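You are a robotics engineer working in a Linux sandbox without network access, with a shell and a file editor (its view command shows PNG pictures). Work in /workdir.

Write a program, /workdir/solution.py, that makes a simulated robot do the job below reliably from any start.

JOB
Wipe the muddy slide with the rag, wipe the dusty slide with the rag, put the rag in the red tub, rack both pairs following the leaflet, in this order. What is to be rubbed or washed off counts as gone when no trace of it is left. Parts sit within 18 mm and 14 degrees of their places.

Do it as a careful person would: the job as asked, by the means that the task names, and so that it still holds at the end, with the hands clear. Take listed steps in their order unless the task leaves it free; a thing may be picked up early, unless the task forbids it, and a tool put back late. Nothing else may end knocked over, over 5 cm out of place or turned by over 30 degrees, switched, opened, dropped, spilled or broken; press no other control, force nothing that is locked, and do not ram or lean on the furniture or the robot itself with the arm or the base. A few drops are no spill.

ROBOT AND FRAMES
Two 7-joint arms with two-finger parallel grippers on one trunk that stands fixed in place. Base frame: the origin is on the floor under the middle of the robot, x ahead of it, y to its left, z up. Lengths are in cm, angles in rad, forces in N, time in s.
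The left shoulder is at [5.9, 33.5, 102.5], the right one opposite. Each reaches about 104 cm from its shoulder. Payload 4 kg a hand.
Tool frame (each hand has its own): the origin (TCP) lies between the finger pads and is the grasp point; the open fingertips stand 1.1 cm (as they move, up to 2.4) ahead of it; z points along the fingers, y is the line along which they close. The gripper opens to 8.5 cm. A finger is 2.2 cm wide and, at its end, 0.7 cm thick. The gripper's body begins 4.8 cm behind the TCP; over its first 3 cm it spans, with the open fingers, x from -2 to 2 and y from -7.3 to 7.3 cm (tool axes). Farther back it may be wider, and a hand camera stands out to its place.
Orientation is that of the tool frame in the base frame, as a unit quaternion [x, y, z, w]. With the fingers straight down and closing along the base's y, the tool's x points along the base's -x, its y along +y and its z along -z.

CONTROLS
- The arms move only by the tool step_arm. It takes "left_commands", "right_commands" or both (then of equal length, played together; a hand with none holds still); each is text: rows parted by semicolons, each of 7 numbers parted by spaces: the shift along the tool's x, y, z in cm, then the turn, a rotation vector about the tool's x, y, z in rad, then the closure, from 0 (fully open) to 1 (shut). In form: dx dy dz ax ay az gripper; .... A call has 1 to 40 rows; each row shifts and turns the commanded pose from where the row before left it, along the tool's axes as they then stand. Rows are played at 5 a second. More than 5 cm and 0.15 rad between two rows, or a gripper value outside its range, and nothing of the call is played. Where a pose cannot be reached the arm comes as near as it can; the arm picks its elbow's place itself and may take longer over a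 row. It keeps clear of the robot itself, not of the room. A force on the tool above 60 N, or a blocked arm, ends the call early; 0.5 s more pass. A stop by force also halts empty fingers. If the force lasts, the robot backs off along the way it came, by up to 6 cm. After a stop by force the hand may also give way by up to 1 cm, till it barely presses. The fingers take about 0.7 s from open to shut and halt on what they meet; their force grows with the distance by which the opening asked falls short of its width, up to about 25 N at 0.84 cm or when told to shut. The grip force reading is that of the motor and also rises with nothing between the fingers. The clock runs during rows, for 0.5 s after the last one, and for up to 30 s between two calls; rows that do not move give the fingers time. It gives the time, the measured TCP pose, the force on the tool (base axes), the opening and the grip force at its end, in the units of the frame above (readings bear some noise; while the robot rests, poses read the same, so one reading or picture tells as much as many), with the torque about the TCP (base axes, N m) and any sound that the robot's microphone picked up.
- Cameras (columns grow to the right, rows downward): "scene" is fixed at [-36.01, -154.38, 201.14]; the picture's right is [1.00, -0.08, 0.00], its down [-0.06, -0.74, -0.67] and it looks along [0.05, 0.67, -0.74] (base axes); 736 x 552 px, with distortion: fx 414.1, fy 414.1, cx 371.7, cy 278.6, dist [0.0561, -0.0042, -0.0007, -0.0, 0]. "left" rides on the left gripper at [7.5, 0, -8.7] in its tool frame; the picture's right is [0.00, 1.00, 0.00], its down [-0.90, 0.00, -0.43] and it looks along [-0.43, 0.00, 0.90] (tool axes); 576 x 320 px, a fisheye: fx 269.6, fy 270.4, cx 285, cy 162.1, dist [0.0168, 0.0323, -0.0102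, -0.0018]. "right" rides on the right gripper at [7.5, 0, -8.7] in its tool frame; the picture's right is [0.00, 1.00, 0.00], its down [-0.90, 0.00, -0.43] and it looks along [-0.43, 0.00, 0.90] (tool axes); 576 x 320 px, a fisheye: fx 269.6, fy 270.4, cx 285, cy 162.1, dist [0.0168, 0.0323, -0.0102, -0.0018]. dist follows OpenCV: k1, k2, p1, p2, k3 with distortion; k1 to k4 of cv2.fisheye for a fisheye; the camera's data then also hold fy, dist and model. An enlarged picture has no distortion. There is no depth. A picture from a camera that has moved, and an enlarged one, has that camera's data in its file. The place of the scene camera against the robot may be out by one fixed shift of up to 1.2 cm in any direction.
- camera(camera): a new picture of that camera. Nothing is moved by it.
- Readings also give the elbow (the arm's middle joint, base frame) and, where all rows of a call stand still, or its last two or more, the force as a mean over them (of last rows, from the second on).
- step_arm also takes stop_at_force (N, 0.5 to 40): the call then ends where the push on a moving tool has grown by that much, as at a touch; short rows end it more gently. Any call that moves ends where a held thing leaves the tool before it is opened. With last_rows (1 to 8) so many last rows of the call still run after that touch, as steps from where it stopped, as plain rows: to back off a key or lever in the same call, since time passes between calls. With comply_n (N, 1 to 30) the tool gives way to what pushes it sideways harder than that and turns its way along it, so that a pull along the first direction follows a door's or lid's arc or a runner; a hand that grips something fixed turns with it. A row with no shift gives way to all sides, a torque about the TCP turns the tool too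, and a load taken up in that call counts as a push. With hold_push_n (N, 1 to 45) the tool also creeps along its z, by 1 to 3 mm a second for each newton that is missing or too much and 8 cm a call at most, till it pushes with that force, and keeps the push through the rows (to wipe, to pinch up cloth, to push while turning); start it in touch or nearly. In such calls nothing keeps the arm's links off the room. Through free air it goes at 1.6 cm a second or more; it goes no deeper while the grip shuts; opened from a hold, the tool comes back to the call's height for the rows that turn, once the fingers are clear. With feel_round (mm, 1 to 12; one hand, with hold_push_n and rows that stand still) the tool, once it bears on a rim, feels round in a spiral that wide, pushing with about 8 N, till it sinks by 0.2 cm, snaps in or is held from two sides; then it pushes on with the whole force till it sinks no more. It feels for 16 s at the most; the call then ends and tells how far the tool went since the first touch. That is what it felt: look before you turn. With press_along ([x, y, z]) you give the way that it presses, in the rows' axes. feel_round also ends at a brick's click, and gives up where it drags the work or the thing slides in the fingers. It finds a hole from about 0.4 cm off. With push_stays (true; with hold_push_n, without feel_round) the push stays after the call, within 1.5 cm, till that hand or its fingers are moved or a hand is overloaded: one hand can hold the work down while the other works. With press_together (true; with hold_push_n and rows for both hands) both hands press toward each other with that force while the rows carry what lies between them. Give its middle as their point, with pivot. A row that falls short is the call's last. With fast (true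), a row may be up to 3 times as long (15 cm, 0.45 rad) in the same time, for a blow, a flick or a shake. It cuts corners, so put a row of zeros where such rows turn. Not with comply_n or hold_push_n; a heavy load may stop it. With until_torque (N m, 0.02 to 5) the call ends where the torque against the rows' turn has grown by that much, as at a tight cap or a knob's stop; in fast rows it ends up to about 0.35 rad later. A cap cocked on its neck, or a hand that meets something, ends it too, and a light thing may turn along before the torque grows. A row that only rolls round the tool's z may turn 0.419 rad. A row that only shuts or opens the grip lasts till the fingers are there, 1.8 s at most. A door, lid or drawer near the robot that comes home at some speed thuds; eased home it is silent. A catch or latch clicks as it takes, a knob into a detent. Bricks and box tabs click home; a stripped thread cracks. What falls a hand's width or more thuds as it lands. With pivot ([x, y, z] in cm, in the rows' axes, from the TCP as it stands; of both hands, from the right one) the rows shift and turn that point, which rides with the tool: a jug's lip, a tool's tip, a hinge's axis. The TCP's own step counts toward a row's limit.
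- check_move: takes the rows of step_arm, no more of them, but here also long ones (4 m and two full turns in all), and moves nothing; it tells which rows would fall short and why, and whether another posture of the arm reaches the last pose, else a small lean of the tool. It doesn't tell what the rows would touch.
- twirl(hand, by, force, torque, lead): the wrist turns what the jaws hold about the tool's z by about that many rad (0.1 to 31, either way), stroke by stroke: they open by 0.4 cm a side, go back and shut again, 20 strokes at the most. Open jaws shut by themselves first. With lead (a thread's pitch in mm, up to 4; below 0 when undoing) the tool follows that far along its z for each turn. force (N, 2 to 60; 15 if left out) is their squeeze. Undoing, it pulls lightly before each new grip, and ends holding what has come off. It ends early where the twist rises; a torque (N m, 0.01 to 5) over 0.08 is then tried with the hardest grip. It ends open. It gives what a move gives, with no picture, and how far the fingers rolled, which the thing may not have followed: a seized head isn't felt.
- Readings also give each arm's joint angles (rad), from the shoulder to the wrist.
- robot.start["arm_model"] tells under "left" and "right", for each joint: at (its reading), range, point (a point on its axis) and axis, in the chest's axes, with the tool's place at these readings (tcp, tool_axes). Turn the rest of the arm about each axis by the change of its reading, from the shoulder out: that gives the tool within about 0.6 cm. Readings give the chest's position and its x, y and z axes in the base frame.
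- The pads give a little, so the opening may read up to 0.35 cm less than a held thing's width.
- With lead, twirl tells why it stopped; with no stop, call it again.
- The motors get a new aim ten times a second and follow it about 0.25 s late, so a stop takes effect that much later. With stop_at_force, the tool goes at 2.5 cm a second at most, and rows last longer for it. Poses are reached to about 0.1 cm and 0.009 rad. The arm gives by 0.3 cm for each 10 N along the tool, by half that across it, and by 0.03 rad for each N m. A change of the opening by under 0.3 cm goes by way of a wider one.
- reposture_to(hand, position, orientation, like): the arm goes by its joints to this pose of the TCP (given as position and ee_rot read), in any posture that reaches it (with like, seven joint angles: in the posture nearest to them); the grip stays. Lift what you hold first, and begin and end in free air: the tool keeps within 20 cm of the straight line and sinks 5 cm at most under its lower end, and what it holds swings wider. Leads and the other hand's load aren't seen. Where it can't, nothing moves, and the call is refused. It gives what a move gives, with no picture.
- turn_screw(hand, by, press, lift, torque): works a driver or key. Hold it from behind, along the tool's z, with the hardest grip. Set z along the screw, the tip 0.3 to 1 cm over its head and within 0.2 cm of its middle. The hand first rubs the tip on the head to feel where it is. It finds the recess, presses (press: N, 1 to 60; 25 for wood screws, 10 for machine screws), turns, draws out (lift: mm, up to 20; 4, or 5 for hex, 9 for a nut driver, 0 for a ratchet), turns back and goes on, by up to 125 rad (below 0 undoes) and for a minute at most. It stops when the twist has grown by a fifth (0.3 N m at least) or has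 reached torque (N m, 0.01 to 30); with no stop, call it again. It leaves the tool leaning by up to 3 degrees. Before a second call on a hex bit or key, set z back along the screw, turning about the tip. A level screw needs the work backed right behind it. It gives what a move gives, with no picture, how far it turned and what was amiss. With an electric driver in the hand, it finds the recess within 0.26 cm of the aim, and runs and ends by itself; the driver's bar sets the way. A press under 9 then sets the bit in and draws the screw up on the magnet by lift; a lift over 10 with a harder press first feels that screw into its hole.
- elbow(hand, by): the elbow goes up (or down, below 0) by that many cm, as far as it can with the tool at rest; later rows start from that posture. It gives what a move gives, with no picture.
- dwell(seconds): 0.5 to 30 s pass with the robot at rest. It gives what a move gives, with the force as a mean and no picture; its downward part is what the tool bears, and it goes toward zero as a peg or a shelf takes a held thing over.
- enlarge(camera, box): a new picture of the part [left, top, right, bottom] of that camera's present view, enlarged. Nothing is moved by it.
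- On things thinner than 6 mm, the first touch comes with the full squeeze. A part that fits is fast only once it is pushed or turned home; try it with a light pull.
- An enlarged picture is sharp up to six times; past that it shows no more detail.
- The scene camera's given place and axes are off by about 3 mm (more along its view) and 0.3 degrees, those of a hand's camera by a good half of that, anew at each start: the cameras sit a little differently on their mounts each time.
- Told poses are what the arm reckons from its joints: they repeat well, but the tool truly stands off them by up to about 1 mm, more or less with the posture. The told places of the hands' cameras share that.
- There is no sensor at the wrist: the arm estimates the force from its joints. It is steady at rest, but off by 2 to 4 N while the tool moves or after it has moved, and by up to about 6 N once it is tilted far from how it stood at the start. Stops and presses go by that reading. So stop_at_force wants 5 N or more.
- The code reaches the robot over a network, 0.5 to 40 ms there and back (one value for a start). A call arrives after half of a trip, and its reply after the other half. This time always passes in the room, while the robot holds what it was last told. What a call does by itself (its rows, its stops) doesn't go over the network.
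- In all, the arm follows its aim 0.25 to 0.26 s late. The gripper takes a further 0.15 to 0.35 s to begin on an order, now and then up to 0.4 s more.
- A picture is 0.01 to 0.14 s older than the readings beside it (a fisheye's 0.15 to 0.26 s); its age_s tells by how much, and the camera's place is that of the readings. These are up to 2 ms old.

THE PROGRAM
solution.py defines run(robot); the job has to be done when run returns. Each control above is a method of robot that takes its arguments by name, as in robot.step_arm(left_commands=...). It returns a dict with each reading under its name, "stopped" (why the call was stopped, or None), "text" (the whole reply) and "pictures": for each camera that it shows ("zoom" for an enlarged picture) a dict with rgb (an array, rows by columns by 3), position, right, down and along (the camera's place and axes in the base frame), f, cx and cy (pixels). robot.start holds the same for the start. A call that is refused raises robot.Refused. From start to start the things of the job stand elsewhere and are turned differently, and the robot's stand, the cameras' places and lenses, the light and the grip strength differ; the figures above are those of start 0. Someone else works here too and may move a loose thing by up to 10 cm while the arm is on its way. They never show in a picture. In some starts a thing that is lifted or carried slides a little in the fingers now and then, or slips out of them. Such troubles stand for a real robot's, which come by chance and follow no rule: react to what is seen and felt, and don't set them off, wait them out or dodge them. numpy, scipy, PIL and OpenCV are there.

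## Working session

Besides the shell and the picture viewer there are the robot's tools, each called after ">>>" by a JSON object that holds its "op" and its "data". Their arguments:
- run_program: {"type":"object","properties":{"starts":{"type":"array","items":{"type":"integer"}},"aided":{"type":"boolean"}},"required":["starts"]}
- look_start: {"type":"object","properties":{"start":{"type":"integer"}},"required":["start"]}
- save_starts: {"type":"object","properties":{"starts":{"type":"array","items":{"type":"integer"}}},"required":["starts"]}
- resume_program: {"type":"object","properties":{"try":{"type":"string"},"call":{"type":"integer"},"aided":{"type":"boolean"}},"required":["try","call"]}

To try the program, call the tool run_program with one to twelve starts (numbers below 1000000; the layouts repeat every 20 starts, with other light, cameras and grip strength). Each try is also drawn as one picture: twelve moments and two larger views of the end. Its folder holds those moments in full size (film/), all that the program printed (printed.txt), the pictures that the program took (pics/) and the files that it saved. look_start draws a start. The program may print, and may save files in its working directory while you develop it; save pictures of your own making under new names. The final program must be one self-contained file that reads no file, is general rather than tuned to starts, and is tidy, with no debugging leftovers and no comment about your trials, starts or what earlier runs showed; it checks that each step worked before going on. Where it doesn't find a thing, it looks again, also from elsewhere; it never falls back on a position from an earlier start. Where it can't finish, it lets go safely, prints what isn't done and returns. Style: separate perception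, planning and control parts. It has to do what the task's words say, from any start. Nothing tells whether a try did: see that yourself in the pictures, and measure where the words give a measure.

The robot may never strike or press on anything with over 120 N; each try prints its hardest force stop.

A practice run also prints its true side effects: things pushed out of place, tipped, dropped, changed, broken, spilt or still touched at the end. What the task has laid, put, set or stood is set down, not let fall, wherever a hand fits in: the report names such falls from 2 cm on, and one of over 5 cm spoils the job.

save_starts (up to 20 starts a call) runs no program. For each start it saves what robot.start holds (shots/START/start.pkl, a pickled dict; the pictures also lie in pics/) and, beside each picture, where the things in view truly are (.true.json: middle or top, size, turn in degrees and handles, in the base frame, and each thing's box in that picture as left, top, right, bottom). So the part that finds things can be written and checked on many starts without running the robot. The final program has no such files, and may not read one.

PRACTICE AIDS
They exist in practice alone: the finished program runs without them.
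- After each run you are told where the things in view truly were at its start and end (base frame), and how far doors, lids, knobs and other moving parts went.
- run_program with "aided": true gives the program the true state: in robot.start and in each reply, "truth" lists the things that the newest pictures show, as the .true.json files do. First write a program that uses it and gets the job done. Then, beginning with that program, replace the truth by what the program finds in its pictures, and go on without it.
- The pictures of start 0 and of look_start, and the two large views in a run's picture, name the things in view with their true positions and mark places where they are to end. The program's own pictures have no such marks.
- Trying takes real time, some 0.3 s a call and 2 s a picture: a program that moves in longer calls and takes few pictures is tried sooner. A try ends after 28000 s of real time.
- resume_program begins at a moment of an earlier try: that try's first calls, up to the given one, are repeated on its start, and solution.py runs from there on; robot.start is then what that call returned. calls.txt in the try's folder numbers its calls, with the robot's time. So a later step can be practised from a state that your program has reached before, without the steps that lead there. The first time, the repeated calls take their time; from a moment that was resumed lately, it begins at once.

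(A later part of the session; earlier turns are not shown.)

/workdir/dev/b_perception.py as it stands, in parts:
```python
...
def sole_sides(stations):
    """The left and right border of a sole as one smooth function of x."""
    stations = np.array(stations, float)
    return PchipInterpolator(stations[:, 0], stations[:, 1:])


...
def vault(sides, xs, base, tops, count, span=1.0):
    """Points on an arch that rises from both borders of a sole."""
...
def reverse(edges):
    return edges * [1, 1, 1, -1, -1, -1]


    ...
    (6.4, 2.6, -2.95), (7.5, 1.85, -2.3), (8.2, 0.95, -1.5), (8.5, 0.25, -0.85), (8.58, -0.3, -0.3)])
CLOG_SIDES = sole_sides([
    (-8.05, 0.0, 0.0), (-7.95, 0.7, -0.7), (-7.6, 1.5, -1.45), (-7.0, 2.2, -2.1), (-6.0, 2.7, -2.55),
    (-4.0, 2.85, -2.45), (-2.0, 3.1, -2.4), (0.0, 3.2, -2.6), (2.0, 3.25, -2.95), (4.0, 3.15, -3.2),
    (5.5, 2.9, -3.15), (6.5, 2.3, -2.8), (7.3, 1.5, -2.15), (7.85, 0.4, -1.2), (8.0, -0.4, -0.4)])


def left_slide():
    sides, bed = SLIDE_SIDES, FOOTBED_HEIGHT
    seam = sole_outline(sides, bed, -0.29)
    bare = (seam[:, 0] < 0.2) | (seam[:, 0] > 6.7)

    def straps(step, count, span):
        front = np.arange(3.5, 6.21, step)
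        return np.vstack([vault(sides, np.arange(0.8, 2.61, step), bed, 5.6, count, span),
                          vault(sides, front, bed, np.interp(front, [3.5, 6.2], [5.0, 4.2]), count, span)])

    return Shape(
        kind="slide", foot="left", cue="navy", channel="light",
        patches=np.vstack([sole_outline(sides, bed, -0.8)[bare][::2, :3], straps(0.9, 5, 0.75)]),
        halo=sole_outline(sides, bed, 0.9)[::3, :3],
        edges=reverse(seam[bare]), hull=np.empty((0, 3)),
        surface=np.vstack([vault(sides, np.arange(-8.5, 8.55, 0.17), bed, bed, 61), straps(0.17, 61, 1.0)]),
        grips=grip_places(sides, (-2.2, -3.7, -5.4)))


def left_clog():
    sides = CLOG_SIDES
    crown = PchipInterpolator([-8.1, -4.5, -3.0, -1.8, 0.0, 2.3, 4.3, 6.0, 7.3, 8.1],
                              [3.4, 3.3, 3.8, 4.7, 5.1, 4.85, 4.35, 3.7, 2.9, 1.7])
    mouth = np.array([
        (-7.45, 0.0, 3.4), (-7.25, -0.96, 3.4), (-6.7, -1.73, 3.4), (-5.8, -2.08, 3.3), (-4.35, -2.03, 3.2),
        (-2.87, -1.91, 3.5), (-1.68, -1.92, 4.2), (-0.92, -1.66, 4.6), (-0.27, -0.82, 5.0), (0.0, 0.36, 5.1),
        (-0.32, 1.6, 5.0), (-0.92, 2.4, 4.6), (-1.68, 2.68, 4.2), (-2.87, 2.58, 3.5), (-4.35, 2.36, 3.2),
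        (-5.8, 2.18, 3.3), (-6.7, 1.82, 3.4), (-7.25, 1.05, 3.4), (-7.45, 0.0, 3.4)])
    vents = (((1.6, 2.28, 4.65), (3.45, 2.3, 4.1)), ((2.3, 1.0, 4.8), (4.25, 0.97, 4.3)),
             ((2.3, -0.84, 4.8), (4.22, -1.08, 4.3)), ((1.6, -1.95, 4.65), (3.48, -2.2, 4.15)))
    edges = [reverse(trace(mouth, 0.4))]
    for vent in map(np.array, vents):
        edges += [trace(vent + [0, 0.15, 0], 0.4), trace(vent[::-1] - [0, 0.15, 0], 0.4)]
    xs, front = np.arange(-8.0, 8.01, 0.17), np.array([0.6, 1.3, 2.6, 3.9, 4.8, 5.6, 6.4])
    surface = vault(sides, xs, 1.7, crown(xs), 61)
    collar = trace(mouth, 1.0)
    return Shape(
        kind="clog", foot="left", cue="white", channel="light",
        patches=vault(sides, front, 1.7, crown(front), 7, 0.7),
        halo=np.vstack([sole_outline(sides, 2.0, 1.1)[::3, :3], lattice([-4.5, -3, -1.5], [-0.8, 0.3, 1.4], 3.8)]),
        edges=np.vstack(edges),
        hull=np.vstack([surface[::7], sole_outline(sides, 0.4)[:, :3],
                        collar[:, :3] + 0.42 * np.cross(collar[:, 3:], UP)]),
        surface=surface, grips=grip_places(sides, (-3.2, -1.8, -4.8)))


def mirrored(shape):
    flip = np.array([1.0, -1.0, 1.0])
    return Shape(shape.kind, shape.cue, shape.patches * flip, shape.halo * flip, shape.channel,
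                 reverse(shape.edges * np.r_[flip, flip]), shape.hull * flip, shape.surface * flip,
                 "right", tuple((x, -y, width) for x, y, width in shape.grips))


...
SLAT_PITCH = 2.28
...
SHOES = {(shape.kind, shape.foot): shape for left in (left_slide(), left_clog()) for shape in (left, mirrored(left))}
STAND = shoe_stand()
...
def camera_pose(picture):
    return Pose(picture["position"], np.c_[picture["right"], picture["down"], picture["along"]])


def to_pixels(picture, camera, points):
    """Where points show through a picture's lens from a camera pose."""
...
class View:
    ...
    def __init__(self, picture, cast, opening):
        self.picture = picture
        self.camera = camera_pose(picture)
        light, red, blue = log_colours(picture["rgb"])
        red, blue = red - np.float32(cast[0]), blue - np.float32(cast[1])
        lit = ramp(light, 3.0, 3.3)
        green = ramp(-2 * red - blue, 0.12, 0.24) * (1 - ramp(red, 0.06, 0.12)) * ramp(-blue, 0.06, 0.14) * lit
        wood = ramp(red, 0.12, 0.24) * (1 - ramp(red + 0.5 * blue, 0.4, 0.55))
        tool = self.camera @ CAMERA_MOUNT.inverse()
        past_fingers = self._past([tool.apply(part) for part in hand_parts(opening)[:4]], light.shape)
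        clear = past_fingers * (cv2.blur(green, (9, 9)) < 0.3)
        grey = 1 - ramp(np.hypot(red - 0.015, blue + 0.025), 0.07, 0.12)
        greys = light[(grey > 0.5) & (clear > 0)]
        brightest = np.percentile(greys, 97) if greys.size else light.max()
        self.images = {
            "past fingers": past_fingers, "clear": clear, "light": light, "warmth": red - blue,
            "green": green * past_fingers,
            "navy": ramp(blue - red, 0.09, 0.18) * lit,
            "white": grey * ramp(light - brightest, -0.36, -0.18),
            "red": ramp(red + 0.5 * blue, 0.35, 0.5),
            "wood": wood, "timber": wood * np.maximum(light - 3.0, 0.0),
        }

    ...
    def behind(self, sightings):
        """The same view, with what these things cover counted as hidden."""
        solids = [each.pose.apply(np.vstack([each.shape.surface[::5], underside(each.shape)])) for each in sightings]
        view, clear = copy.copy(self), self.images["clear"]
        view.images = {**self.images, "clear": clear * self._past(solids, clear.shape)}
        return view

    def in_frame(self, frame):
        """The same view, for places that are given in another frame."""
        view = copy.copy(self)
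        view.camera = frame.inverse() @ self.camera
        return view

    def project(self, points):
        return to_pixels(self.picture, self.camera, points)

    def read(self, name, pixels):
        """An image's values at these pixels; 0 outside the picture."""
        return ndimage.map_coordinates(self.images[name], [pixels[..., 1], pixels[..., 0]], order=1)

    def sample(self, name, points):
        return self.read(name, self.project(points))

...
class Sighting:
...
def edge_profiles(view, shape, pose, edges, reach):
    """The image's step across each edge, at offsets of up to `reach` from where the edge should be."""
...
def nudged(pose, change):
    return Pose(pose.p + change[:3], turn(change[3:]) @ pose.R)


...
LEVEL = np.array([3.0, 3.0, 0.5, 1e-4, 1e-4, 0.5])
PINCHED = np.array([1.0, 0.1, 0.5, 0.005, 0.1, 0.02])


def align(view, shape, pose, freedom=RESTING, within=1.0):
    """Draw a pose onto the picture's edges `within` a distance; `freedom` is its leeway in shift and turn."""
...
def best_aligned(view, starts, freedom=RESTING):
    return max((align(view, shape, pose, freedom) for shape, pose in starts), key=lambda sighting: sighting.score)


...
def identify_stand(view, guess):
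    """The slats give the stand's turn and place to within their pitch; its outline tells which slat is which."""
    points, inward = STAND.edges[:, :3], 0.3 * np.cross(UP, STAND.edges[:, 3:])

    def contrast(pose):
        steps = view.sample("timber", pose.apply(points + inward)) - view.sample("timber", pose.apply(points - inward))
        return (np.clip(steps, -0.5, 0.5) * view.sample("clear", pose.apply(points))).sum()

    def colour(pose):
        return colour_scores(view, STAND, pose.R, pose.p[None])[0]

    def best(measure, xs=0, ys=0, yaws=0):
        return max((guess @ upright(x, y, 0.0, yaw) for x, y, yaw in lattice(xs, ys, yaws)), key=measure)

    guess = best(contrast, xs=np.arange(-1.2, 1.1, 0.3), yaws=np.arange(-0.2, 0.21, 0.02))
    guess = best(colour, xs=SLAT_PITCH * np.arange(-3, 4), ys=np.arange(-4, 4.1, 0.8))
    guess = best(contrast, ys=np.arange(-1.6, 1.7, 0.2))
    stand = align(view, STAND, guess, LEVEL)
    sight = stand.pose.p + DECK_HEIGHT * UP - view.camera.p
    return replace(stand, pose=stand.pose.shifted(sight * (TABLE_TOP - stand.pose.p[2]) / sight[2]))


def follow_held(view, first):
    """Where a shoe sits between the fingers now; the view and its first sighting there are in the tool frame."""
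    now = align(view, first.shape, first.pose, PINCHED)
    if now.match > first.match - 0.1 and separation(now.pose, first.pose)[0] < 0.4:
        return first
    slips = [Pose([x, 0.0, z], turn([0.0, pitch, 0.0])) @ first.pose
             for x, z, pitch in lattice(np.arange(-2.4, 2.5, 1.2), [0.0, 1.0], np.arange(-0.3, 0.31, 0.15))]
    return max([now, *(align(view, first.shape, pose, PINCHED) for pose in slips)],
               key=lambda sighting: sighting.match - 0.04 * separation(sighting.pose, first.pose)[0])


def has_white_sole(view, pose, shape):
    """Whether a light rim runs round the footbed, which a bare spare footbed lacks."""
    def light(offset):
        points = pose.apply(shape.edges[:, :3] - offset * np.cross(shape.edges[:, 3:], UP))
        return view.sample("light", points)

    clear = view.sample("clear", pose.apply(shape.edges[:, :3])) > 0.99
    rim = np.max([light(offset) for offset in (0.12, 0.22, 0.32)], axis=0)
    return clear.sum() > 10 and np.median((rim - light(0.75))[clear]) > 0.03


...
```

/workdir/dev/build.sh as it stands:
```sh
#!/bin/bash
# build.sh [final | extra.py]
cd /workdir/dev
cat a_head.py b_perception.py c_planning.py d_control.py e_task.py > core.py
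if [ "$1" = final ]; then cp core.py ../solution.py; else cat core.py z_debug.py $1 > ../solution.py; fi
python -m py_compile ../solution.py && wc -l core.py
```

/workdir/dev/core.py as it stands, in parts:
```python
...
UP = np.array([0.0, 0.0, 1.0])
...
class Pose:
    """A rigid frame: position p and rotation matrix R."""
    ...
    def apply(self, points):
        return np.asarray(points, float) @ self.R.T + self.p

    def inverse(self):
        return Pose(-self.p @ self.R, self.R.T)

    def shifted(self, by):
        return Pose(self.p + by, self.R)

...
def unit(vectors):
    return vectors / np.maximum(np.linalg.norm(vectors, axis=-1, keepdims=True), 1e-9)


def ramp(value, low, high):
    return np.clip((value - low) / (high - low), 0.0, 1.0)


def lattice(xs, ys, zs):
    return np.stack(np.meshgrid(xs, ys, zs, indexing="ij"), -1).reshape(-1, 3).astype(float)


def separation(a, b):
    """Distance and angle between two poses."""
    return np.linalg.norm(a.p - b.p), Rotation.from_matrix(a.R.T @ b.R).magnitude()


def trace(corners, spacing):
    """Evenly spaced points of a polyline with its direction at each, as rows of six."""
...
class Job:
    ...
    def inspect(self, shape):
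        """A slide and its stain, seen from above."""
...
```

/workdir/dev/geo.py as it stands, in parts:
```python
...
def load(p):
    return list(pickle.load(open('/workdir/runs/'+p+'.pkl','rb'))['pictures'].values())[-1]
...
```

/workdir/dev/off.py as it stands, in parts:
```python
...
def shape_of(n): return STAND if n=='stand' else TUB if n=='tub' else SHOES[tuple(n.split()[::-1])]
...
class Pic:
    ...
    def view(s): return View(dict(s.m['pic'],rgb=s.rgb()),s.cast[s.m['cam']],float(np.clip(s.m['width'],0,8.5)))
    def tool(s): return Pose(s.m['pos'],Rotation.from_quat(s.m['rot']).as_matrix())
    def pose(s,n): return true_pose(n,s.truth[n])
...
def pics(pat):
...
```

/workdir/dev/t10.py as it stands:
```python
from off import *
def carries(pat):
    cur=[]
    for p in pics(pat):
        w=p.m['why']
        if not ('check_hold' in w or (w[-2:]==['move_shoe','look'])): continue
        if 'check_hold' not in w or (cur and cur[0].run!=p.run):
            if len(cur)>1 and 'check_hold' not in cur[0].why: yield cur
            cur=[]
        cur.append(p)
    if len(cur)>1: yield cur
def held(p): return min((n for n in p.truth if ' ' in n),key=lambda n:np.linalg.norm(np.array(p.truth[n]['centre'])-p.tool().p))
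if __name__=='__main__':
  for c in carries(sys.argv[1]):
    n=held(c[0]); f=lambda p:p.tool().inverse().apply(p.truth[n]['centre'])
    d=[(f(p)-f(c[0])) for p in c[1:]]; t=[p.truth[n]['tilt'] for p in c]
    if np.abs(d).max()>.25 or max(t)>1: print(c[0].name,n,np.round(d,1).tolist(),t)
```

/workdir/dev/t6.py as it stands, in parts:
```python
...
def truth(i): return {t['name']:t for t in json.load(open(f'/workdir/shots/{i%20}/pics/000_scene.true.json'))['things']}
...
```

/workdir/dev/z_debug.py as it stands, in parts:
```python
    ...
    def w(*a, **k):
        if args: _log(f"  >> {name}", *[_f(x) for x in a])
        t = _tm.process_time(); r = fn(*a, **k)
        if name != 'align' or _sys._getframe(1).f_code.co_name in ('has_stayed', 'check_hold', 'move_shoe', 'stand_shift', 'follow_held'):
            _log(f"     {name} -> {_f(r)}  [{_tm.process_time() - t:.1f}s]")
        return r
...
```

View /workdir/pics/v.png

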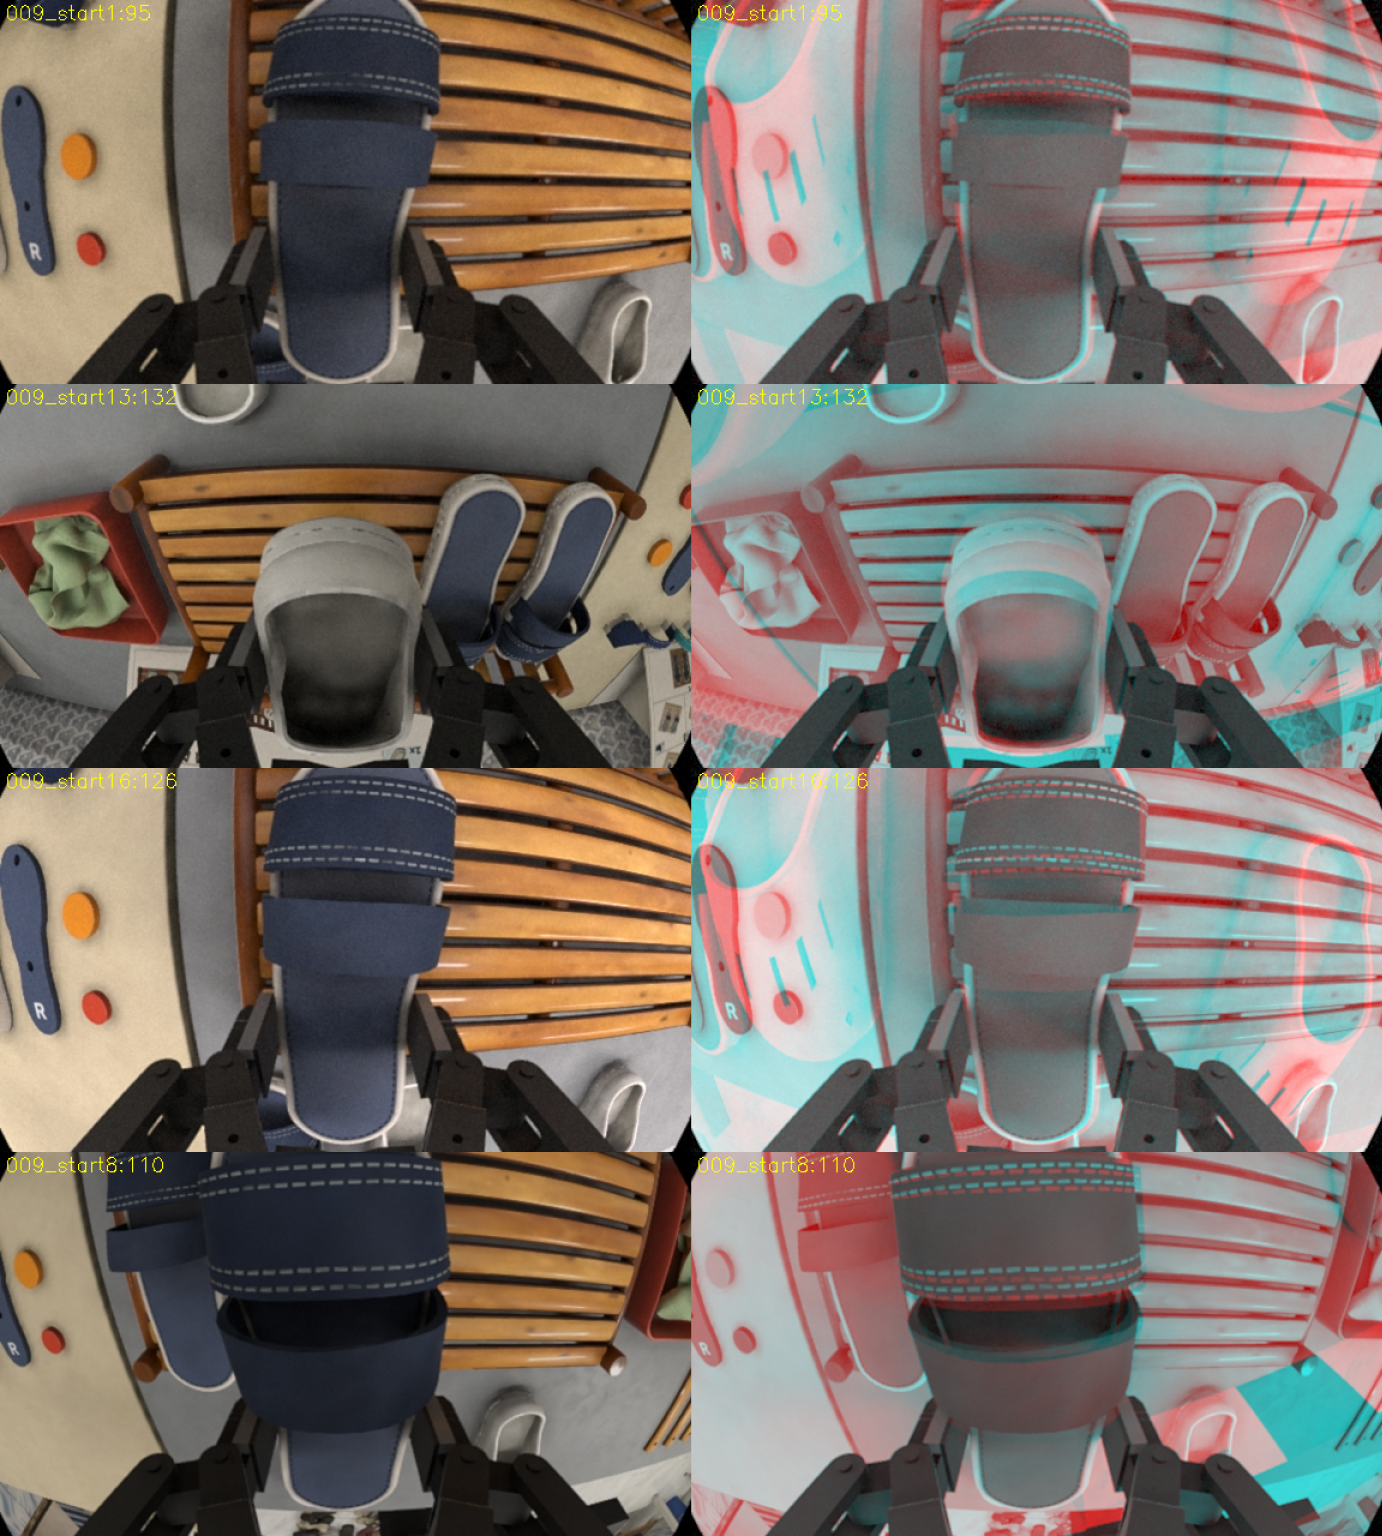

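```bash
cd /workdir/dev; cat > t12.py <<'E'
from off import *
import collections
# collect clog views
rng=np.random.default_rng(1); V=[]; cnt=collections.Counter()
for p in pics('00[89]_*'):
    if p.m['cam']=='scene' or p.n<8: continue
    pic=p.m['pic']; cam=camera_pose(pic); v=None
    for n in ('left clog','right clog'):
        if p.truth[n]['tilt']>1: continue
        t=p.pose(n); sh=shape_of(n); c=t.inverse().apply(cam.p)-[0,0,3]; d=np.linalg.norm(c)
        px=to_pixels(pic,cam,t.apply(sh.edges[:,:3])); W,Hh=(576,320) if 'dist' in pic else (576,576)
        ins=((px>0)&(px<[W,Hh])).all(1).mean(); ppc=pic['f']/d; el=np.degrees(np.arccos(c[2]/d))
        if ins<.8 or ppc<11 or el>55: continue
        key=(d<16,int(el//15),int((np.degrees(np.arctan2(c[1]*(1 if n[0]=='l' else -1),c[0]))+30)%360//60) if el>15 else 0)
        if cnt[key]>=14 or cnt[key,p.run]>=3: continue
        cnt[key]+=1; cnt[key,p.run]+=1
        v=v or p.view(); w=copy.copy(v); w.images={k:v.images[k] for k in ('light','clear','white')}; V.append((p.name,n,w,t,key))
print({k:c for k,c in cnt.items() if len(k)==3},len(V)); pickle.dump(V,open('/tmp/clogviews.pkl','wb'))
E
time python t12.py
```

```text
{(np.False_, 1, 2): 14, (np.False_, 0, 0): 14, (np.False_, 2, 1): 8, (np.False_, 1, 5): 14, (np.False_, 2, 4): 12, (np.False_, 2, 2): 14, (np.True_, 1, 0): 14, (np.True_, 3, 0): 2, (np.True_, 0, 0): 14, (np.False_, 1, 1): 11, (np.False_, 1, 0): 3, (np.False_, 2, 3): 14, (np.False_, 3, 4): 11, (np.False_, 3, 3): 5, (np.False_, 1, 4): 14, (np.False_, 3, 2): 4, (np.True_, 2, 5): 9, (np.False_, 1, 3): 8, (np.True_, 3, 1): 2, (np.True_, 3, 2): 14, (np.False_, 3, 5): 4, (np.True_, 2, 0): 3, (np.False_, 2, 5): 2, (np.True_, 2, 4): 2, (np.True_, 3, 4): 1, (np.True_, 2, 1): 3, (np.True_, 2, 2): 1} 217
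real	0m10.218s
user	0m6.919s
sys	0m3.342s
```

```bash
cd /workdir/dev; cat > t13.py <<'E'
from off import *
V=pickle.load(open('/tmp/clogviews.pkl','rb'))
mouth=np.array([(-7.45, 0.0, 3.4), (-7.25, -0.96, 3.4), (-6.7, -1.73, 3.4), (-5.8, -2.08, 3.3), (-4.35, -2.03, 3.2),
        (-2.87, -1.91, 3.5), (-1.68, -1.92, 4.2), (-0.92, -1.66, 4.6), (-0.27, -0.82, 5.0), (0.0, 0.36, 5.1),
        (-0.32, 1.6, 5.0), (-0.92, 2.4, 4.6), (-1.68, 2.68, 4.2), (-2.87, 2.58, 3.5), (-4.35, 2.36, 3.2),
        (-5.8, 2.18, 3.3), (-6.7, 1.82, 3.4), (-7.25, 1.05, 3.4)])
vents=np.array((((1.6, 2.28, 4.65), (3.45, 2.3, 4.1)), ((2.3, 1.0, 4.8), (4.25, 0.97, 4.3)),((2.3, -0.84, 4.8), (4.22, -1.08, 4.3)), ((1.6, -1.95, 4.65), (3.48, -2.2, 4.15))))
st=np.c_[CLOG_SIDES.x,CLOG_SIDES(CLOG_SIDES.x)]
CX=[-8.1, -4.5, -3.0, -1.8, 0.0, 2.3, 4.3, 6.0, 7.3, 8.1]; cr=np.array([3.4, 3.3, 3.8, 4.7, 5.1, 4.85, 4.35, 3.7, 2.9, 1.7])
x0=np.r_[mouth.ravel(),vents.ravel(),st[1:-1,1:].ravel(),cr,0.42,0.0,0.0,0.0]
def unpack(x):
    s=st.copy(); s[1:-1,1:]=x[78:104].reshape(-1,2); s[:,0]=s[:,0]*(1+x[116]/8)+x[117]
    return x[:54].reshape(-1,3),x[54:78].reshape(4,2,3),s,x[104:114],x[114],x[115]
def seg(c,k):
    f=(np.arange(k)+.5)/k; d=np.diff(c,axis=0)
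    return np.c_[(c[:-1,None]+f[:,None]*d[:,None]).reshape(-1,3),np.repeat(unit(d),k,0)]
def build(x):
    m,ve,s,c,off,grow=unpack(x); sides=sole_sides(s); m=np.vstack([m,m[:1]]); E=[reverse(seg(m,3))]
    for v in ve: E+=[seg(v+[0,.15,0],5),seg(v[::-1]-[0,.15,0],5)]
    xs=s[0,0]+(s[-1,0]-s[0,0])*(1-np.cos(np.linspace(0,np.pi,36)))/2
    loop=np.vstack([np.c_[xs,sides(xs)[:,1]],np.c_[xs,sides(xs)[:,0]][::-1][1:]]); so=seg(np.c_[loop,np.full(len(loop),.4)],1); so=so[:,:3]+grow*np.cross(so[:,3:],UP)
    col=seg(m,2)
    return np.vstack(E),np.vstack([vault(sides,xs,1.7,PchipInterpolator(CX,c)(xs),15),so,so+[0,0,1.1],col[:,:3]+off*np.cross(col[:,3:],UP)])
def shp(x):
    E,Hl=build(x); L=replace(SHOES['clog','left'],edges=E,hull=Hl); return {'left clog':L,'right clog':mirrored(L)}
x=x0.copy(); N=len(x); poses=[t for _,_,_,t,_ in V]
for it,reach in enumerate([.45,.45,.4,.35,.3,.3,.25,.25,.2,.2]):
    S=shp(x); E0,H0=build(x); D=[build(x+1e-3*e) for e in np.eye(N)]
    dE=np.stack([(a[:,:3]-E0[:,:3])/1e-3 for a,b in D],-1); dH=np.stack([(b-H0)/1e-3 for a,b in D],-1)
    A=np.eye(N)*3; b=-3*(x-x0); M=[]
    for i,(name,n,v,t,key) in enumerate(V):
        sh=S[n]; fl=np.array([1,1 if n[0]=='l' else -1,1]); pose=poses[i]
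        o=cv2.convexHull(v.project(pose.apply(sh.hull)).astype(np.float32),clockwise=True,returnPoints=False).ravel()
        ed=np.vstack([sh.edges,np.c_[sh.hull[o],unit(sh.hull[np.roll(o,-1)]-sh.hull[np.roll(o,1)])]])
        px,lw,offs,steps,clear=edge_profiles(v,sh,pose,ed,reach); k=np.argmax(steps*(1-.4*np.abs(offs)/reach),1); r=offs[k]
        w=ramp(steps[np.arange(len(k)),k],.04,.2)/(1+(r/(reach*.7))**2)**2
        g=lw/(lw**2).sum(1,keepdims=True)
        Jp=np.stack([((v.project(nudged(pose,1e-3*a).apply(ed[:,:3]))-px)*g).sum(1) for a in np.eye(6)],1)/1e-3
        Jl=Jp[:,:3]@pose.R*fl; Jx=np.einsum('ij,ijk->ik',Jl,np.concatenate([dE,dH[o]]))
        P=np.diag((.25/np.array([.25,.25,.25,.01,.01,.015]))**2); cur=np.r_[pose.p-t.p,Rotation.from_matrix(pose.R@t.R.T).as_rotvec()]
        App=Jp.T*w@Jp+P; bp=Jp.T*w@r-P@cur; Axp=Jx.T*w@Jp
        A+=Jx.T*w@Jx-Axp@np.linalg.solve(App,Axp.T); b+=Jx.T*w@r-Axp@np.linalg.solve(App,bp); M.append((App,bp,Axp))
    dx=np.linalg.solve(A+np.eye(N)*10,b)*(it>0); x+=dx
    poses=[nudged(p,np.linalg.solve(a,c-d.T@dx)) for p,(a,c,d) in zip(poses,M)]
np.set_printoptions(linewidth=200,suppress=True)
for a in unpack(x): print(np.round(a,2).tolist())
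print('mean pose shift',np.mean([t.inverse().apply(p.p)*[1,1 if n[0]=='l' else -1,1] for p,(_,n,_,t,_) in zip(poses,V)],0).round(2))
for lab,S in (('old',{n:shape_of(n) for n in ('left clog','right clog')}),('new',shp(x))):
    R={}
    for name,n,v,t,key in V:
        s=align(v,S[n],t); o=align(v,S['left clog' if n[0]=='r' else 'right clog'],t); R.setdefault((bool(key[0]),key[1]),[]).append((s.match,o.match,np.linalg.norm(s.pose.p-t.p),s.match<=o.match))
    print(lab,{k:np.mean(r,0).round(2).tolist() for k,r in sorted(R.items())})
E
time python t13.py
```

```text
[[-7.41, 0.02, 3.04], [-7.23, -0.97, 3.03], [-6.68, -1.86, 3.04], [-5.97, -2.12, 3.04], [-4.51, -2.05, 3.27], [-3.14, -1.88, 4.08], [-1.82, -1.83, 4.73], [-0.87, -1.77, 5.0], [-0.1, -0.98, 5.03], [0.15, 0.36, 5.02], [-0.19, 1.67, 5.05], [-0.94, 2.49, 5.0], [-1.8, 2.61, 4.75], [-3.15, 2.44, 4.09], [-4.51, 2.28, 3.27], [-5.94, 2.21, 3.05], [-6.68, 1.93, 3.03], [-7.24, 1.05, 3.03]]
[[[1.6, 2.26, 4.65], [3.45, 2.25, 4.11]], [[2.27, 0.99, 4.7], [4.21, 0.92, 4.17]], [[2.27, -0.85, 4.7], [4.19, -1.1, 4.18]], [[1.6, -1.96, 4.65], [3.46, -2.26, 4.11]]]
[[-8.04, 0.0, 0.0], [-7.94, 0.77, -0.74], [-7.59, 1.66, -1.57], [-6.99, 2.39, -2.32], [-5.99, 2.8, -2.72], [-3.98, 2.83, -2.44], [-1.98, 3.18, -2.4], [0.03, 3.19, -2.6], [2.03, 3.29, -3.0], [4.04, 3.25, -3.3], [5.54, 2.99, -3.27], [6.54, 2.46, -2.94], [7.34, 1.59, -2.27], [7.9, 0.45, -1.29], [8.05, -0.4, -0.4]]
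[2.98, 3.3, 3.8, 4.7, 5.11, 4.85, 4.31, 3.58, 3.07, 1.95]
0.5
0.03
mean pose shift [-0.   -0.01  0.01]
old {(False, 0): [0.88, 0.6, 0.22, 0.0], (False, 1): [0.73, 0.6, 0.25, 0.17], (False, 2): [0.69, 0.61, 0.22, 0.36], (False, 3): [0.62, 0.51, 0.33, 0.12], (True, 0): [0.86, 0.67, 0.24, 0.0], (True, 1): [0.82, 0.68, 0.33, 0.0], (True, 2): [0.61, 0.55, 0.41, 0.11], (True, 3): [0.58, 0.66, 0.44, 0.79]}
new {(False, 0): [0.95, 0.64, 0.19, 0.0], (False, 1): [0.92, 0.61, 0.24, 0.02], (False, 2): [0.89, 0.61, 0.19, 0.02], (False, 3): [0.81, 0.61, 0.3, 0.0], (True, 0): [0.91, 0.68, 0.17, 0.0], (True, 1): [0.9, 0.71, 0.19, 0.0], (True, 2): [0.82, 0.64, 0.26, 0.0], (True, 3): [0.84, 0.71, 0.25, 0.0]}
real	0m18.879s
user	0m23.132s
sys	0m0.804s
```

```bash
cd /workdir/dev; python - <<'E'
import re
s=open('b_perception.py').read()
a=s.index("CLOG_SIDES = "); b=s.index("def left_slide")
s=s[:a]+'''CLOG_SIDES = sole_sides([
    (-8.05, 0.0, 0.0), (-7.95, 0.75, -0.75), (-7.6, 1.65, -1.55), (-7.0, 2.4, -2.3), (-6.0, 2.8, -2.7),
    (-4.0, 2.85, -2.45), (-2.0, 3.15, -2.4), (0.0, 3.2, -2.6), (2.0, 3.3, -3.0), (4.05, 3.25, -3.3),
    (5.55, 3.0, -3.25), (6.55, 2.45, -2.95), (7.35, 1.6, -2.25), (7.9, 0.45, -1.3), (8.05, -0.4, -0.4)])


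'''+s[b:]
a=s.index("    crown = Pchip"); b=s.index("    edges = [reverse(trace(mouth")
s=s[:a]+'''    crown = PchipInterpolator([-8.1, -6.0, -4.5, -3.0, -1.8, 0.0, 2.3, 4.3, 6.0, 7.3, 8.1],
                              [3.0, 3.05, 3.3, 4.15, 4.75, 5.1, 4.85, 4.3, 3.6, 3.05, 1.95])
    mouth = np.array([
        (-7.41, 0.02, 3.04), (-7.23, -0.97, 3.04), (-6.68, -1.86, 3.04), (-5.96, -2.12, 3.04), (-4.51, -2.05, 3.27),
        (-3.14, -1.88, 4.08), (-1.81, -1.83, 4.74), (-0.87, -1.77, 5.0), (-0.1, -0.98, 5.03), (0.15, 0.36, 5.03),
        (-0.19, 1.67, 5.03), (-0.94, 2.49, 5.0), (-1.81, 2.61, 4.74), (-3.14, 2.44, 4.08), (-4.51, 2.28, 3.27),
        (-5.96, 2.21, 3.04), (-6.68, 1.93, 3.04), (-7.23, 1.05, 3.04), (-7.41, 0.02, 3.04)])
    vents = (((1.6, 2.26, 4.65), (3.45, 2.25, 4.11)), ((2.27, 0.99, 4.7), (4.2, 0.92, 4.18)),
             ((2.27, -0.85, 4.7), (4.2, -1.1, 4.18)), ((1.6, -1.96, 4.65), (3.45, -2.26, 4.11)))
'''+s[b:]
s=s.replace("collar[:, :3] + 0.42 *","collar[:, :3] + 0.5 *")
open('b_perception.py','w').write(s)
E
./build.sh; cat > t11.py <<'E'
from off import *
from t10 import carries, held
C=list(carries(sys.argv[1])); E=[]; I=Pose(np.zeros(3)); G=[]
for c in C:
    n=held(c[0]); sh=shape_of(n); inh=c[0].tool().inverse()@c[0].pose(n); fr=lambda p:p.tool()@inh
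    oth=[Sighting(shape_of(k),c[0].pose(k),1,1,1) for k in c[0].truth if ' ' in k and k!=n]
    v0=c[0].view().behind(oth).in_frame(fr(c[0])); g=align(v0,sh,I)
    wrong=[align(v0,sh,I.shifted([dx,0,0])) for dx in (-4,-2.5,2.5,4)]
    G.append([g.match,g.seen,np.linalg.norm(g.pose.p),max([w.match for w,dx in zip(wrong,(-4,-2.5,2.5,4)) if np.linalg.norm(w.pose.p-[dx,0,0])<.9]+[0])])
    if g.match<.7 or G[-1][2]>.6 or G[-1][3]>.55: print('grasp',c[0].name,n,np.round(G[-1],2))
    for p in c[1:]:
        v=p.view().in_frame(fr(p)); s=max((align(v,sh,g.pose.shifted([dx,0,0])) for dx in (0,-1,1)),key=lambda s:s.match-.1*np.linalg.norm(s.pose.p-g.pose.p))
        d=s.pose@g.pose.inverse(); t=fr(p).inverse()@p.pose(n); e=np.r_[(d.p-t.p)[:2],np.degrees(d.yaw-t.yaw),s.match]; E.append(e)
        if np.abs(e[:2]).max()>.3 or abs(e[2])>2 or p.truth[n]['tilt']>1 or s.match<.6: print(p.name,n,'heel' if inh.R[0,0]<0 else 'toe','true',t.p.round(1),round(np.degrees(t.yaw),1),p.truth[n]['tilt'],'est',d.p.round(1),round(np.degrees(d.yaw),1),'m',round(s.match,2),round(g.match,2))
for X in E,G: print(len(X),np.mean(X,0).round(2),np.std(X,0).round(2),np.min(X,0).round(2),np.max(X,0).round(2))
E
time python t11.py '00[89]_*'
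```

```text
1458 core.py
009_start1:95 left slide toe true [ 0.3 -0.1 -0.5] -2.8 4 est [ 0.1  0.1 -0. ] -1.2 m 0.89 0.88
grasp 009_start1:110 right slide [1.   0.69 0.17 0.74]
009_start1:114 right slide toe true [ 0.1  0.1 -0.3] 1.5 3 est [-0.4 -0.  -0. ] 1.7 m 0.97 1.0
grasp 009_start10:127 left clog [0.59 0.81 0.04 0.42]
009_start10:131 left clog heel true [ 0.1 -0.1  0.1] 0.3 0 est [-0.  -0.3 -0. ] -3.5 m 0.49 0.59
009_start11:103 left slide toe true [-0.1  0.1  0. ] -0.1 0 est [ 0.  -0.5 -0. ] -4.9 m 0.86 0.76
009_start11:105 left slide toe true [-0.1  0.1 -0. ] 0.4 0 est [ 0.  -0.6 -0. ] -6.0 m 0.84 0.76
grasp 009_start11:162 left clog [0.59 0.61 0.51 0.55]
009_start11:164 left clog heel true [0. 0. 0.] -0.7 0 est [ 0.4 -0.1 -0. ] 1.5 m 0.7 0.59
009_start11:166 left clog heel true [-0.   0.1  0. ] -0.2 0 est [ 0.3 -0.2 -0. ] 0.6 m 0.53 0.59
009_start11:205 right clog toe true [-0.2  0.  -0. ] 0.1 0 est [0.2 0.  0. ] 0.0 m 0.92 0.97
grasp 009_start13:91 left slide [0.71 0.6  0.74 0.36]
grasp 009_start13:109 right slide [0.68 0.61 1.16 0.36]
grasp 009_start13:128 left clog [0.49 0.79 0.35 0.45]
009_start13:130 left clog heel true [ 0.   0.1 -0. ] -0.5 1 est [-0.   0.2 -0. ] 1.3 m 0.49 0.49
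009_start13:132 left clog heel true [ 0.5 -0.   0.1] -2.3 3 est [ 0.   0.3 -0. ] 1.1 m 0.35 0.49
grasp 009_start14:108 right slide [0.97 0.64 0.05 0.65]
grasp 009_start14:129 left clog [0.65 0.85 0.19 0.47]
009_start14:133 left clog heel true [-0.  0.  0.] 0.3 0 est [-0. -0. -0.] -0.5 m 0.51 0.65
grasp 009_start14:150 right clog [0.53 0.83 0.41 0.29]
009_start14:152 right clog heel true [-0.  0. -0.] -0.1 0 est [-0.1  0.   0. ] 0.1 m 0.56 0.53
009_start14:154 right clog heel true [ 0.2 -0.   0. ] -0.2 0 est [-0.  -0.4 -0. ] -5.1 m 0.48 0.53
grasp 009_start15:90 left slide [0.92 0.58 0.18 0.58]
grasp 009_start15:108 right slide [0.97 0.55 0.21 0.56]
grasp 009_start15:127 left clog [0.65 0.86 0.08 0.44]
009_start15:131 left clog heel true [-0.1  0.   0. ] -0.0 0 est [-0.  -0.1  0. ] -0.9 m 0.51 0.65
grasp 009_start15:148 right clog [0.64 0.82 0.2  0.22]
009_start15:152 right clog heel true [-0.1  0.   0. ] -0.1 0 est [ 0.1 -0.3 -0. ] -4.3 m 0.45 0.64
grasp 009_start16:122 left slide [0.85 0.52 0.58 0.56]
009_start16:126 left slide toe true [ 0.2 -0.1 -0.3] -3.1 2 est [ 0.1 -0.1 -0. ] -2.8 m 0.88 0.85
grasp 009_start16:141 right slide [0.93 0.52 0.2  0.64]
grasp 009_start16:162 left clog [0.64 0.81 0.18 0.48]
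009_start16:166 left clog heel true [ 0.1 -0.1 -0. ] -1.7 1 est [ 0.3 -0.  -0. ] -0.7 m 0.52 0.64
grasp 009_start16:194 right clog [0.68 0.82 0.12 0.22]
grasp 009_start3:90 left slide [0.92 0.58 0.11 0.6 ]
grasp 009_start3:110 right slide [0.97 0.66 0.35 0.71]
grasp 009_start3:152 right clog [0.69 0.83 0.33 0.31]
grasp 009_start6:96 left slide [0.87 0.51 0.64 0.33]
009_start6:98 left slide toe true [-0.1 -0.1  0. ] -0.6 0 est [ 0.   0.4 -0. ] 4.0 m 0.8 0.87
grasp 009_start6:114 right slide [0.82 0.54 0.7  0.45]
grasp 009_start6:134 left clog [0.46 0.79 0.18 0.43]
009_start6:136 left clog heel true [0.  0.1 0.1] -0.5 1 est [ 0.1  0.2 -0. ] 2.1 m 0.55 0.46
009_start6:138 left clog heel true [0.2 0.2 0. ] -0.6 0 est [ 0.1  0.2 -0. ] 2.4 m 0.52 0.46
009_start8:90 left slide toe true [-0.   0.1 -0. ] -0.8 0 est [-0.   0.2  0. ] 2.0 m 1.0 0.98
grasp 009_start8:126 left clog [0.51 0.78 0.25 0.43]
009_start8:128 left clog heel true [-0. -0. -0.] -0.0 0 est [ 0. -0.  0.] 0.6 m 0.51 0.51
009_start8:130 left clog heel true [-0.1 -0.1 -0. ] 0.0 0 est [-0.  -0.3  0. ] -5.5 m 0.47 0.51
grasp 009_start8:188 right slide [0.96 0.61 0.21 0.63]
grasp 009_start9:87 left slide [0.71 0.54 0.68 0.48]
grasp 009_start9:105 right slide [0.71 0.63 0.79 0.39]
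grasp 009_start9:124 left clog [0.44 0.81 0.13 0.44]
009_start9:126 left clog heel true [-0.1 -0.   0. ] -0.0 0 est [-0.1  0.2 -0. ] 1.5 m 0.44 0.44
009_start9:128 left clog heel true [ 0.1 -0.  -0. ] 0.7 0 est [-0.1  0.3 -0. ] 1.3 m 0.55 0.44
grasp 009_start9:144 right clog [0.54 0.82 0.18 0.53]
009_start9:146 right clog heel true [-0.  0.  0.] -0.3 0 est [-0.1  0.6 -0. ] 7.0 m 0.45 0.54
009_start9:148 right clog heel true [-0.   0.   0.1] -0.1 0 est [-0.  -0.1 -0. ] -1.3 m 0.46 0.54
103 [-0.01  0.    0.08  0.8 ] [0.12 0.15 1.69 0.18] [-0.53 -0.63 -6.43  0.35] [0.31 0.61 7.3  1.  ]
52 [0.81 0.67 0.29 0.44] [0.17 0.11 0.23 0.12] [0.44 0.51 0.02 0.22] [1.   0.86 1.16 0.74]
real	0m12.781s
user	0m12.678s
sys	0m0.182s
```

```bash
cd /workdir/dev; python - <<'E'
s=open('b_perception.py').read()
a=s.index("def follow_held"); b=s.index("def has_white_sole")
s=s[:a]+'''def slide_in_fingers(before, now, shape):
    """How far a held shoe has slid toward its toe between two views, both in the frame that it had in the first."""
    points = np.vstack([shape.surface, shape.hull])
    points = points[np.argsort(np.linalg.norm(points - before.camera.p, axis=1))]
    points = points[np.unique(before.project(points) // 4, axis=0, return_index=True)[1]]
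    points = points[before.sample("clear", points) > 0.99]
    pattern = unit(before.sample("texture", points))
    shifts = lattice(np.arange(-2.5, 2.55, 0.1), [-0.15, 0.0, 0.15], [0.0, -0.3, -0.6])
    likeness = np.array([pattern @ unit(now.sample("texture", points + shift)) for shift in shifts])
    best = np.argmax(likeness - 0.05 * np.abs(shifts).sum(1))
    return shifts[best, 0] if likeness[best] > 0.3 else 0.0


'''+s[b:]
s=s.replace('''PINCHED = np.array([1.0, 0.1, 0.5, 0.005, 0.1, 0.02])
''','''LOOSE = np.array([2.0, 2.0, 2.0, 0.2, 0.25, 0.3])
''')
s=s.replace('''            "green": green * past_fingers,
''','''            "texture": np.tanh((cv2.GaussianBlur(light, (0, 0), 2.2) - cv2.GaussianBlur(light, (0, 0), 5.0)) / 0.08),
            "green": green * past_fingers,
''')
s=s.replace('''    guess = best(contrast, xs=np.arange(-1.2, 1.1, 0.3), yaws=np.arange(-0.2, 0.21, 0.02))
    guess = best(colour, xs=SLAT_PITCH * np.arange(-3, 4), ys=np.arange(-4, 4.1, 0.8))
    guess = best(contrast, ys=np.arange(-1.6, 1.7, 0.2))
    stand = align(view, STAND, guess, LEVEL)
''','''    sought = best(contrast, guess, xs=np.arange(-1.2, 1.1, 0.3), yaws=np.arange(-0.2, 0.21, 0.02))
    sought = best(colour, sought, xs=SLAT_PITCH * np.arange(-3, 4), ys=np.arange(-4, 4.1, 0.8))
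    sought = best(contrast, sought, ys=np.arange(-1.6, 1.7, 0.2))
    stand = best_aligned(view, [(STAND, guess), (STAND, sought)], LEVEL)
''').replace('''    def best(measure, xs=0, ys=0, yaws=0):
        return max((guess @ upright''','''    def best(measure, start, xs=0, ys=0, yaws=0):
        return max((start @ upright''')
open('b_perception.py','w').write(s)
E
./build.sh; cat > t11.py <<'E'
from off import *
from t10 import carries, held
import inspect
src=inspect.getsource(slide_in_fingers).replace("return shifts[best, 0] if likeness[best] > 0.3 else 0.0","return shifts[best],likeness[best]"); exec(src)
C=list(carries(sys.argv[1])); E=[]
for c in C:
    n=held(c[0]); sh=shape_of(n); inh=c[0].tool().inverse()@c[0].pose(n); fr=lambda p:p.tool()@inh
    v0=c[0].view().in_frame(fr(c[0]))
    for p in c[1:]:
        t0=time.time(); d,m=slide_in_fingers(v0,p.view().in_frame(fr(p)),sh); t=fr(p).inverse()@p.pose(n); E.append((d[0]-t.p[0],m,time.time()-t0))
        if abs(E[-1][0])>.25 or p.truth[n]['tilt']>1 or m<.55: print(p.name,n,'heel' if inh.R[0,0]<0 else 'toe','true',t.p.round(1),p.truth[n]['tilt'],'est',d.round(1),round(m,2))
print(len(E),np.mean(E,0).round(2),np.std(E,0).round(2),np.min(E,0).round(2),np.max(E,0).round(2))
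rng=np.random.default_rng(0); k=0
for i,j in itertools.permutations(range(len(C)),2):
    a,b=C[i],C[j]; n=held(a[0])
    if held(b[0])!=n: continue
    pa=a[0].tool().inverse()@a[0].pose(n); pb=b[0].tool().inverse()@b[0].pose(n); t=pa.inverse()@pb
    if separation(pa,pb)[1]>.12 or not .6<abs(t.p[0])<2.5 or rng.random()<.8: continue
    d,m=slide_in_fingers(a[0].view().in_frame(a[0].tool()@pa),b[-1].view().in_frame(b[-1].tool()@pa),shape_of(n)); print(n,t.p.round(1),round(np.degrees(t.slope)),d.round(1),round(m,2))
E
time python t11.py '00[89]_*'
```

```text
1461 core.py
009_start1:95 left slide toe true [ 0.3 -0.1 -0.5] 4 est [0.2 0.2 0. ] 0.35
009_start1:114 right slide toe true [ 0.1  0.1 -0.3] 3 est [ 0.3  0.  -0.6] 0.51
009_start11:166 left clog heel true [-0.   0.1  0. ] 0 est [0. 0. 0.] 0.49
009_start11:205 right clog toe true [-0.2  0.  -0. ] 0 est [0.1 0.  0. ] 0.82
009_start13:132 left clog heel true [ 0.5 -0.   0.1] 3 est [0.7 0.  0. ] 0.64
009_start16:126 left slide toe true [ 0.2 -0.1 -0.3] 2 est [ 0.2 -0.2 -0.6] 0.33
009_start8:110 right slide toe true [ 0.1  0.1 -0.1] 1 est [ 0.1  0.  -0.3] 0.48
103 [0.01 0.84 0.21] [0.08 0.13 0.07] [-0.23  0.33  0.12] [0.25 0.99 0.43]
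right slide [-1.6  0.2 -0. ] 0 [-1.5  0.2  0. ] 0.32
right slide [-1.3  0.1  0. ] 0 [-1.7  0.2  0. ] 0.24
right slide [ 1.6 -0.1  0.3] 5 [ 1.5  0.  -0.3] 0.41
right slide [ 0.7 -0.   0.3] 4 [0.3 0.  0. ] 0.55
right slide [ 1.6 -0.2  0. ] 0 [ 1.6 -0.2  0. ] 0.3
right slide [-1.6  0.  -0.2] 5 [-1.8  0.2  0. ] 0.41
real	0m26.223s
user	0m26.009s
sys	0m0.268s
```

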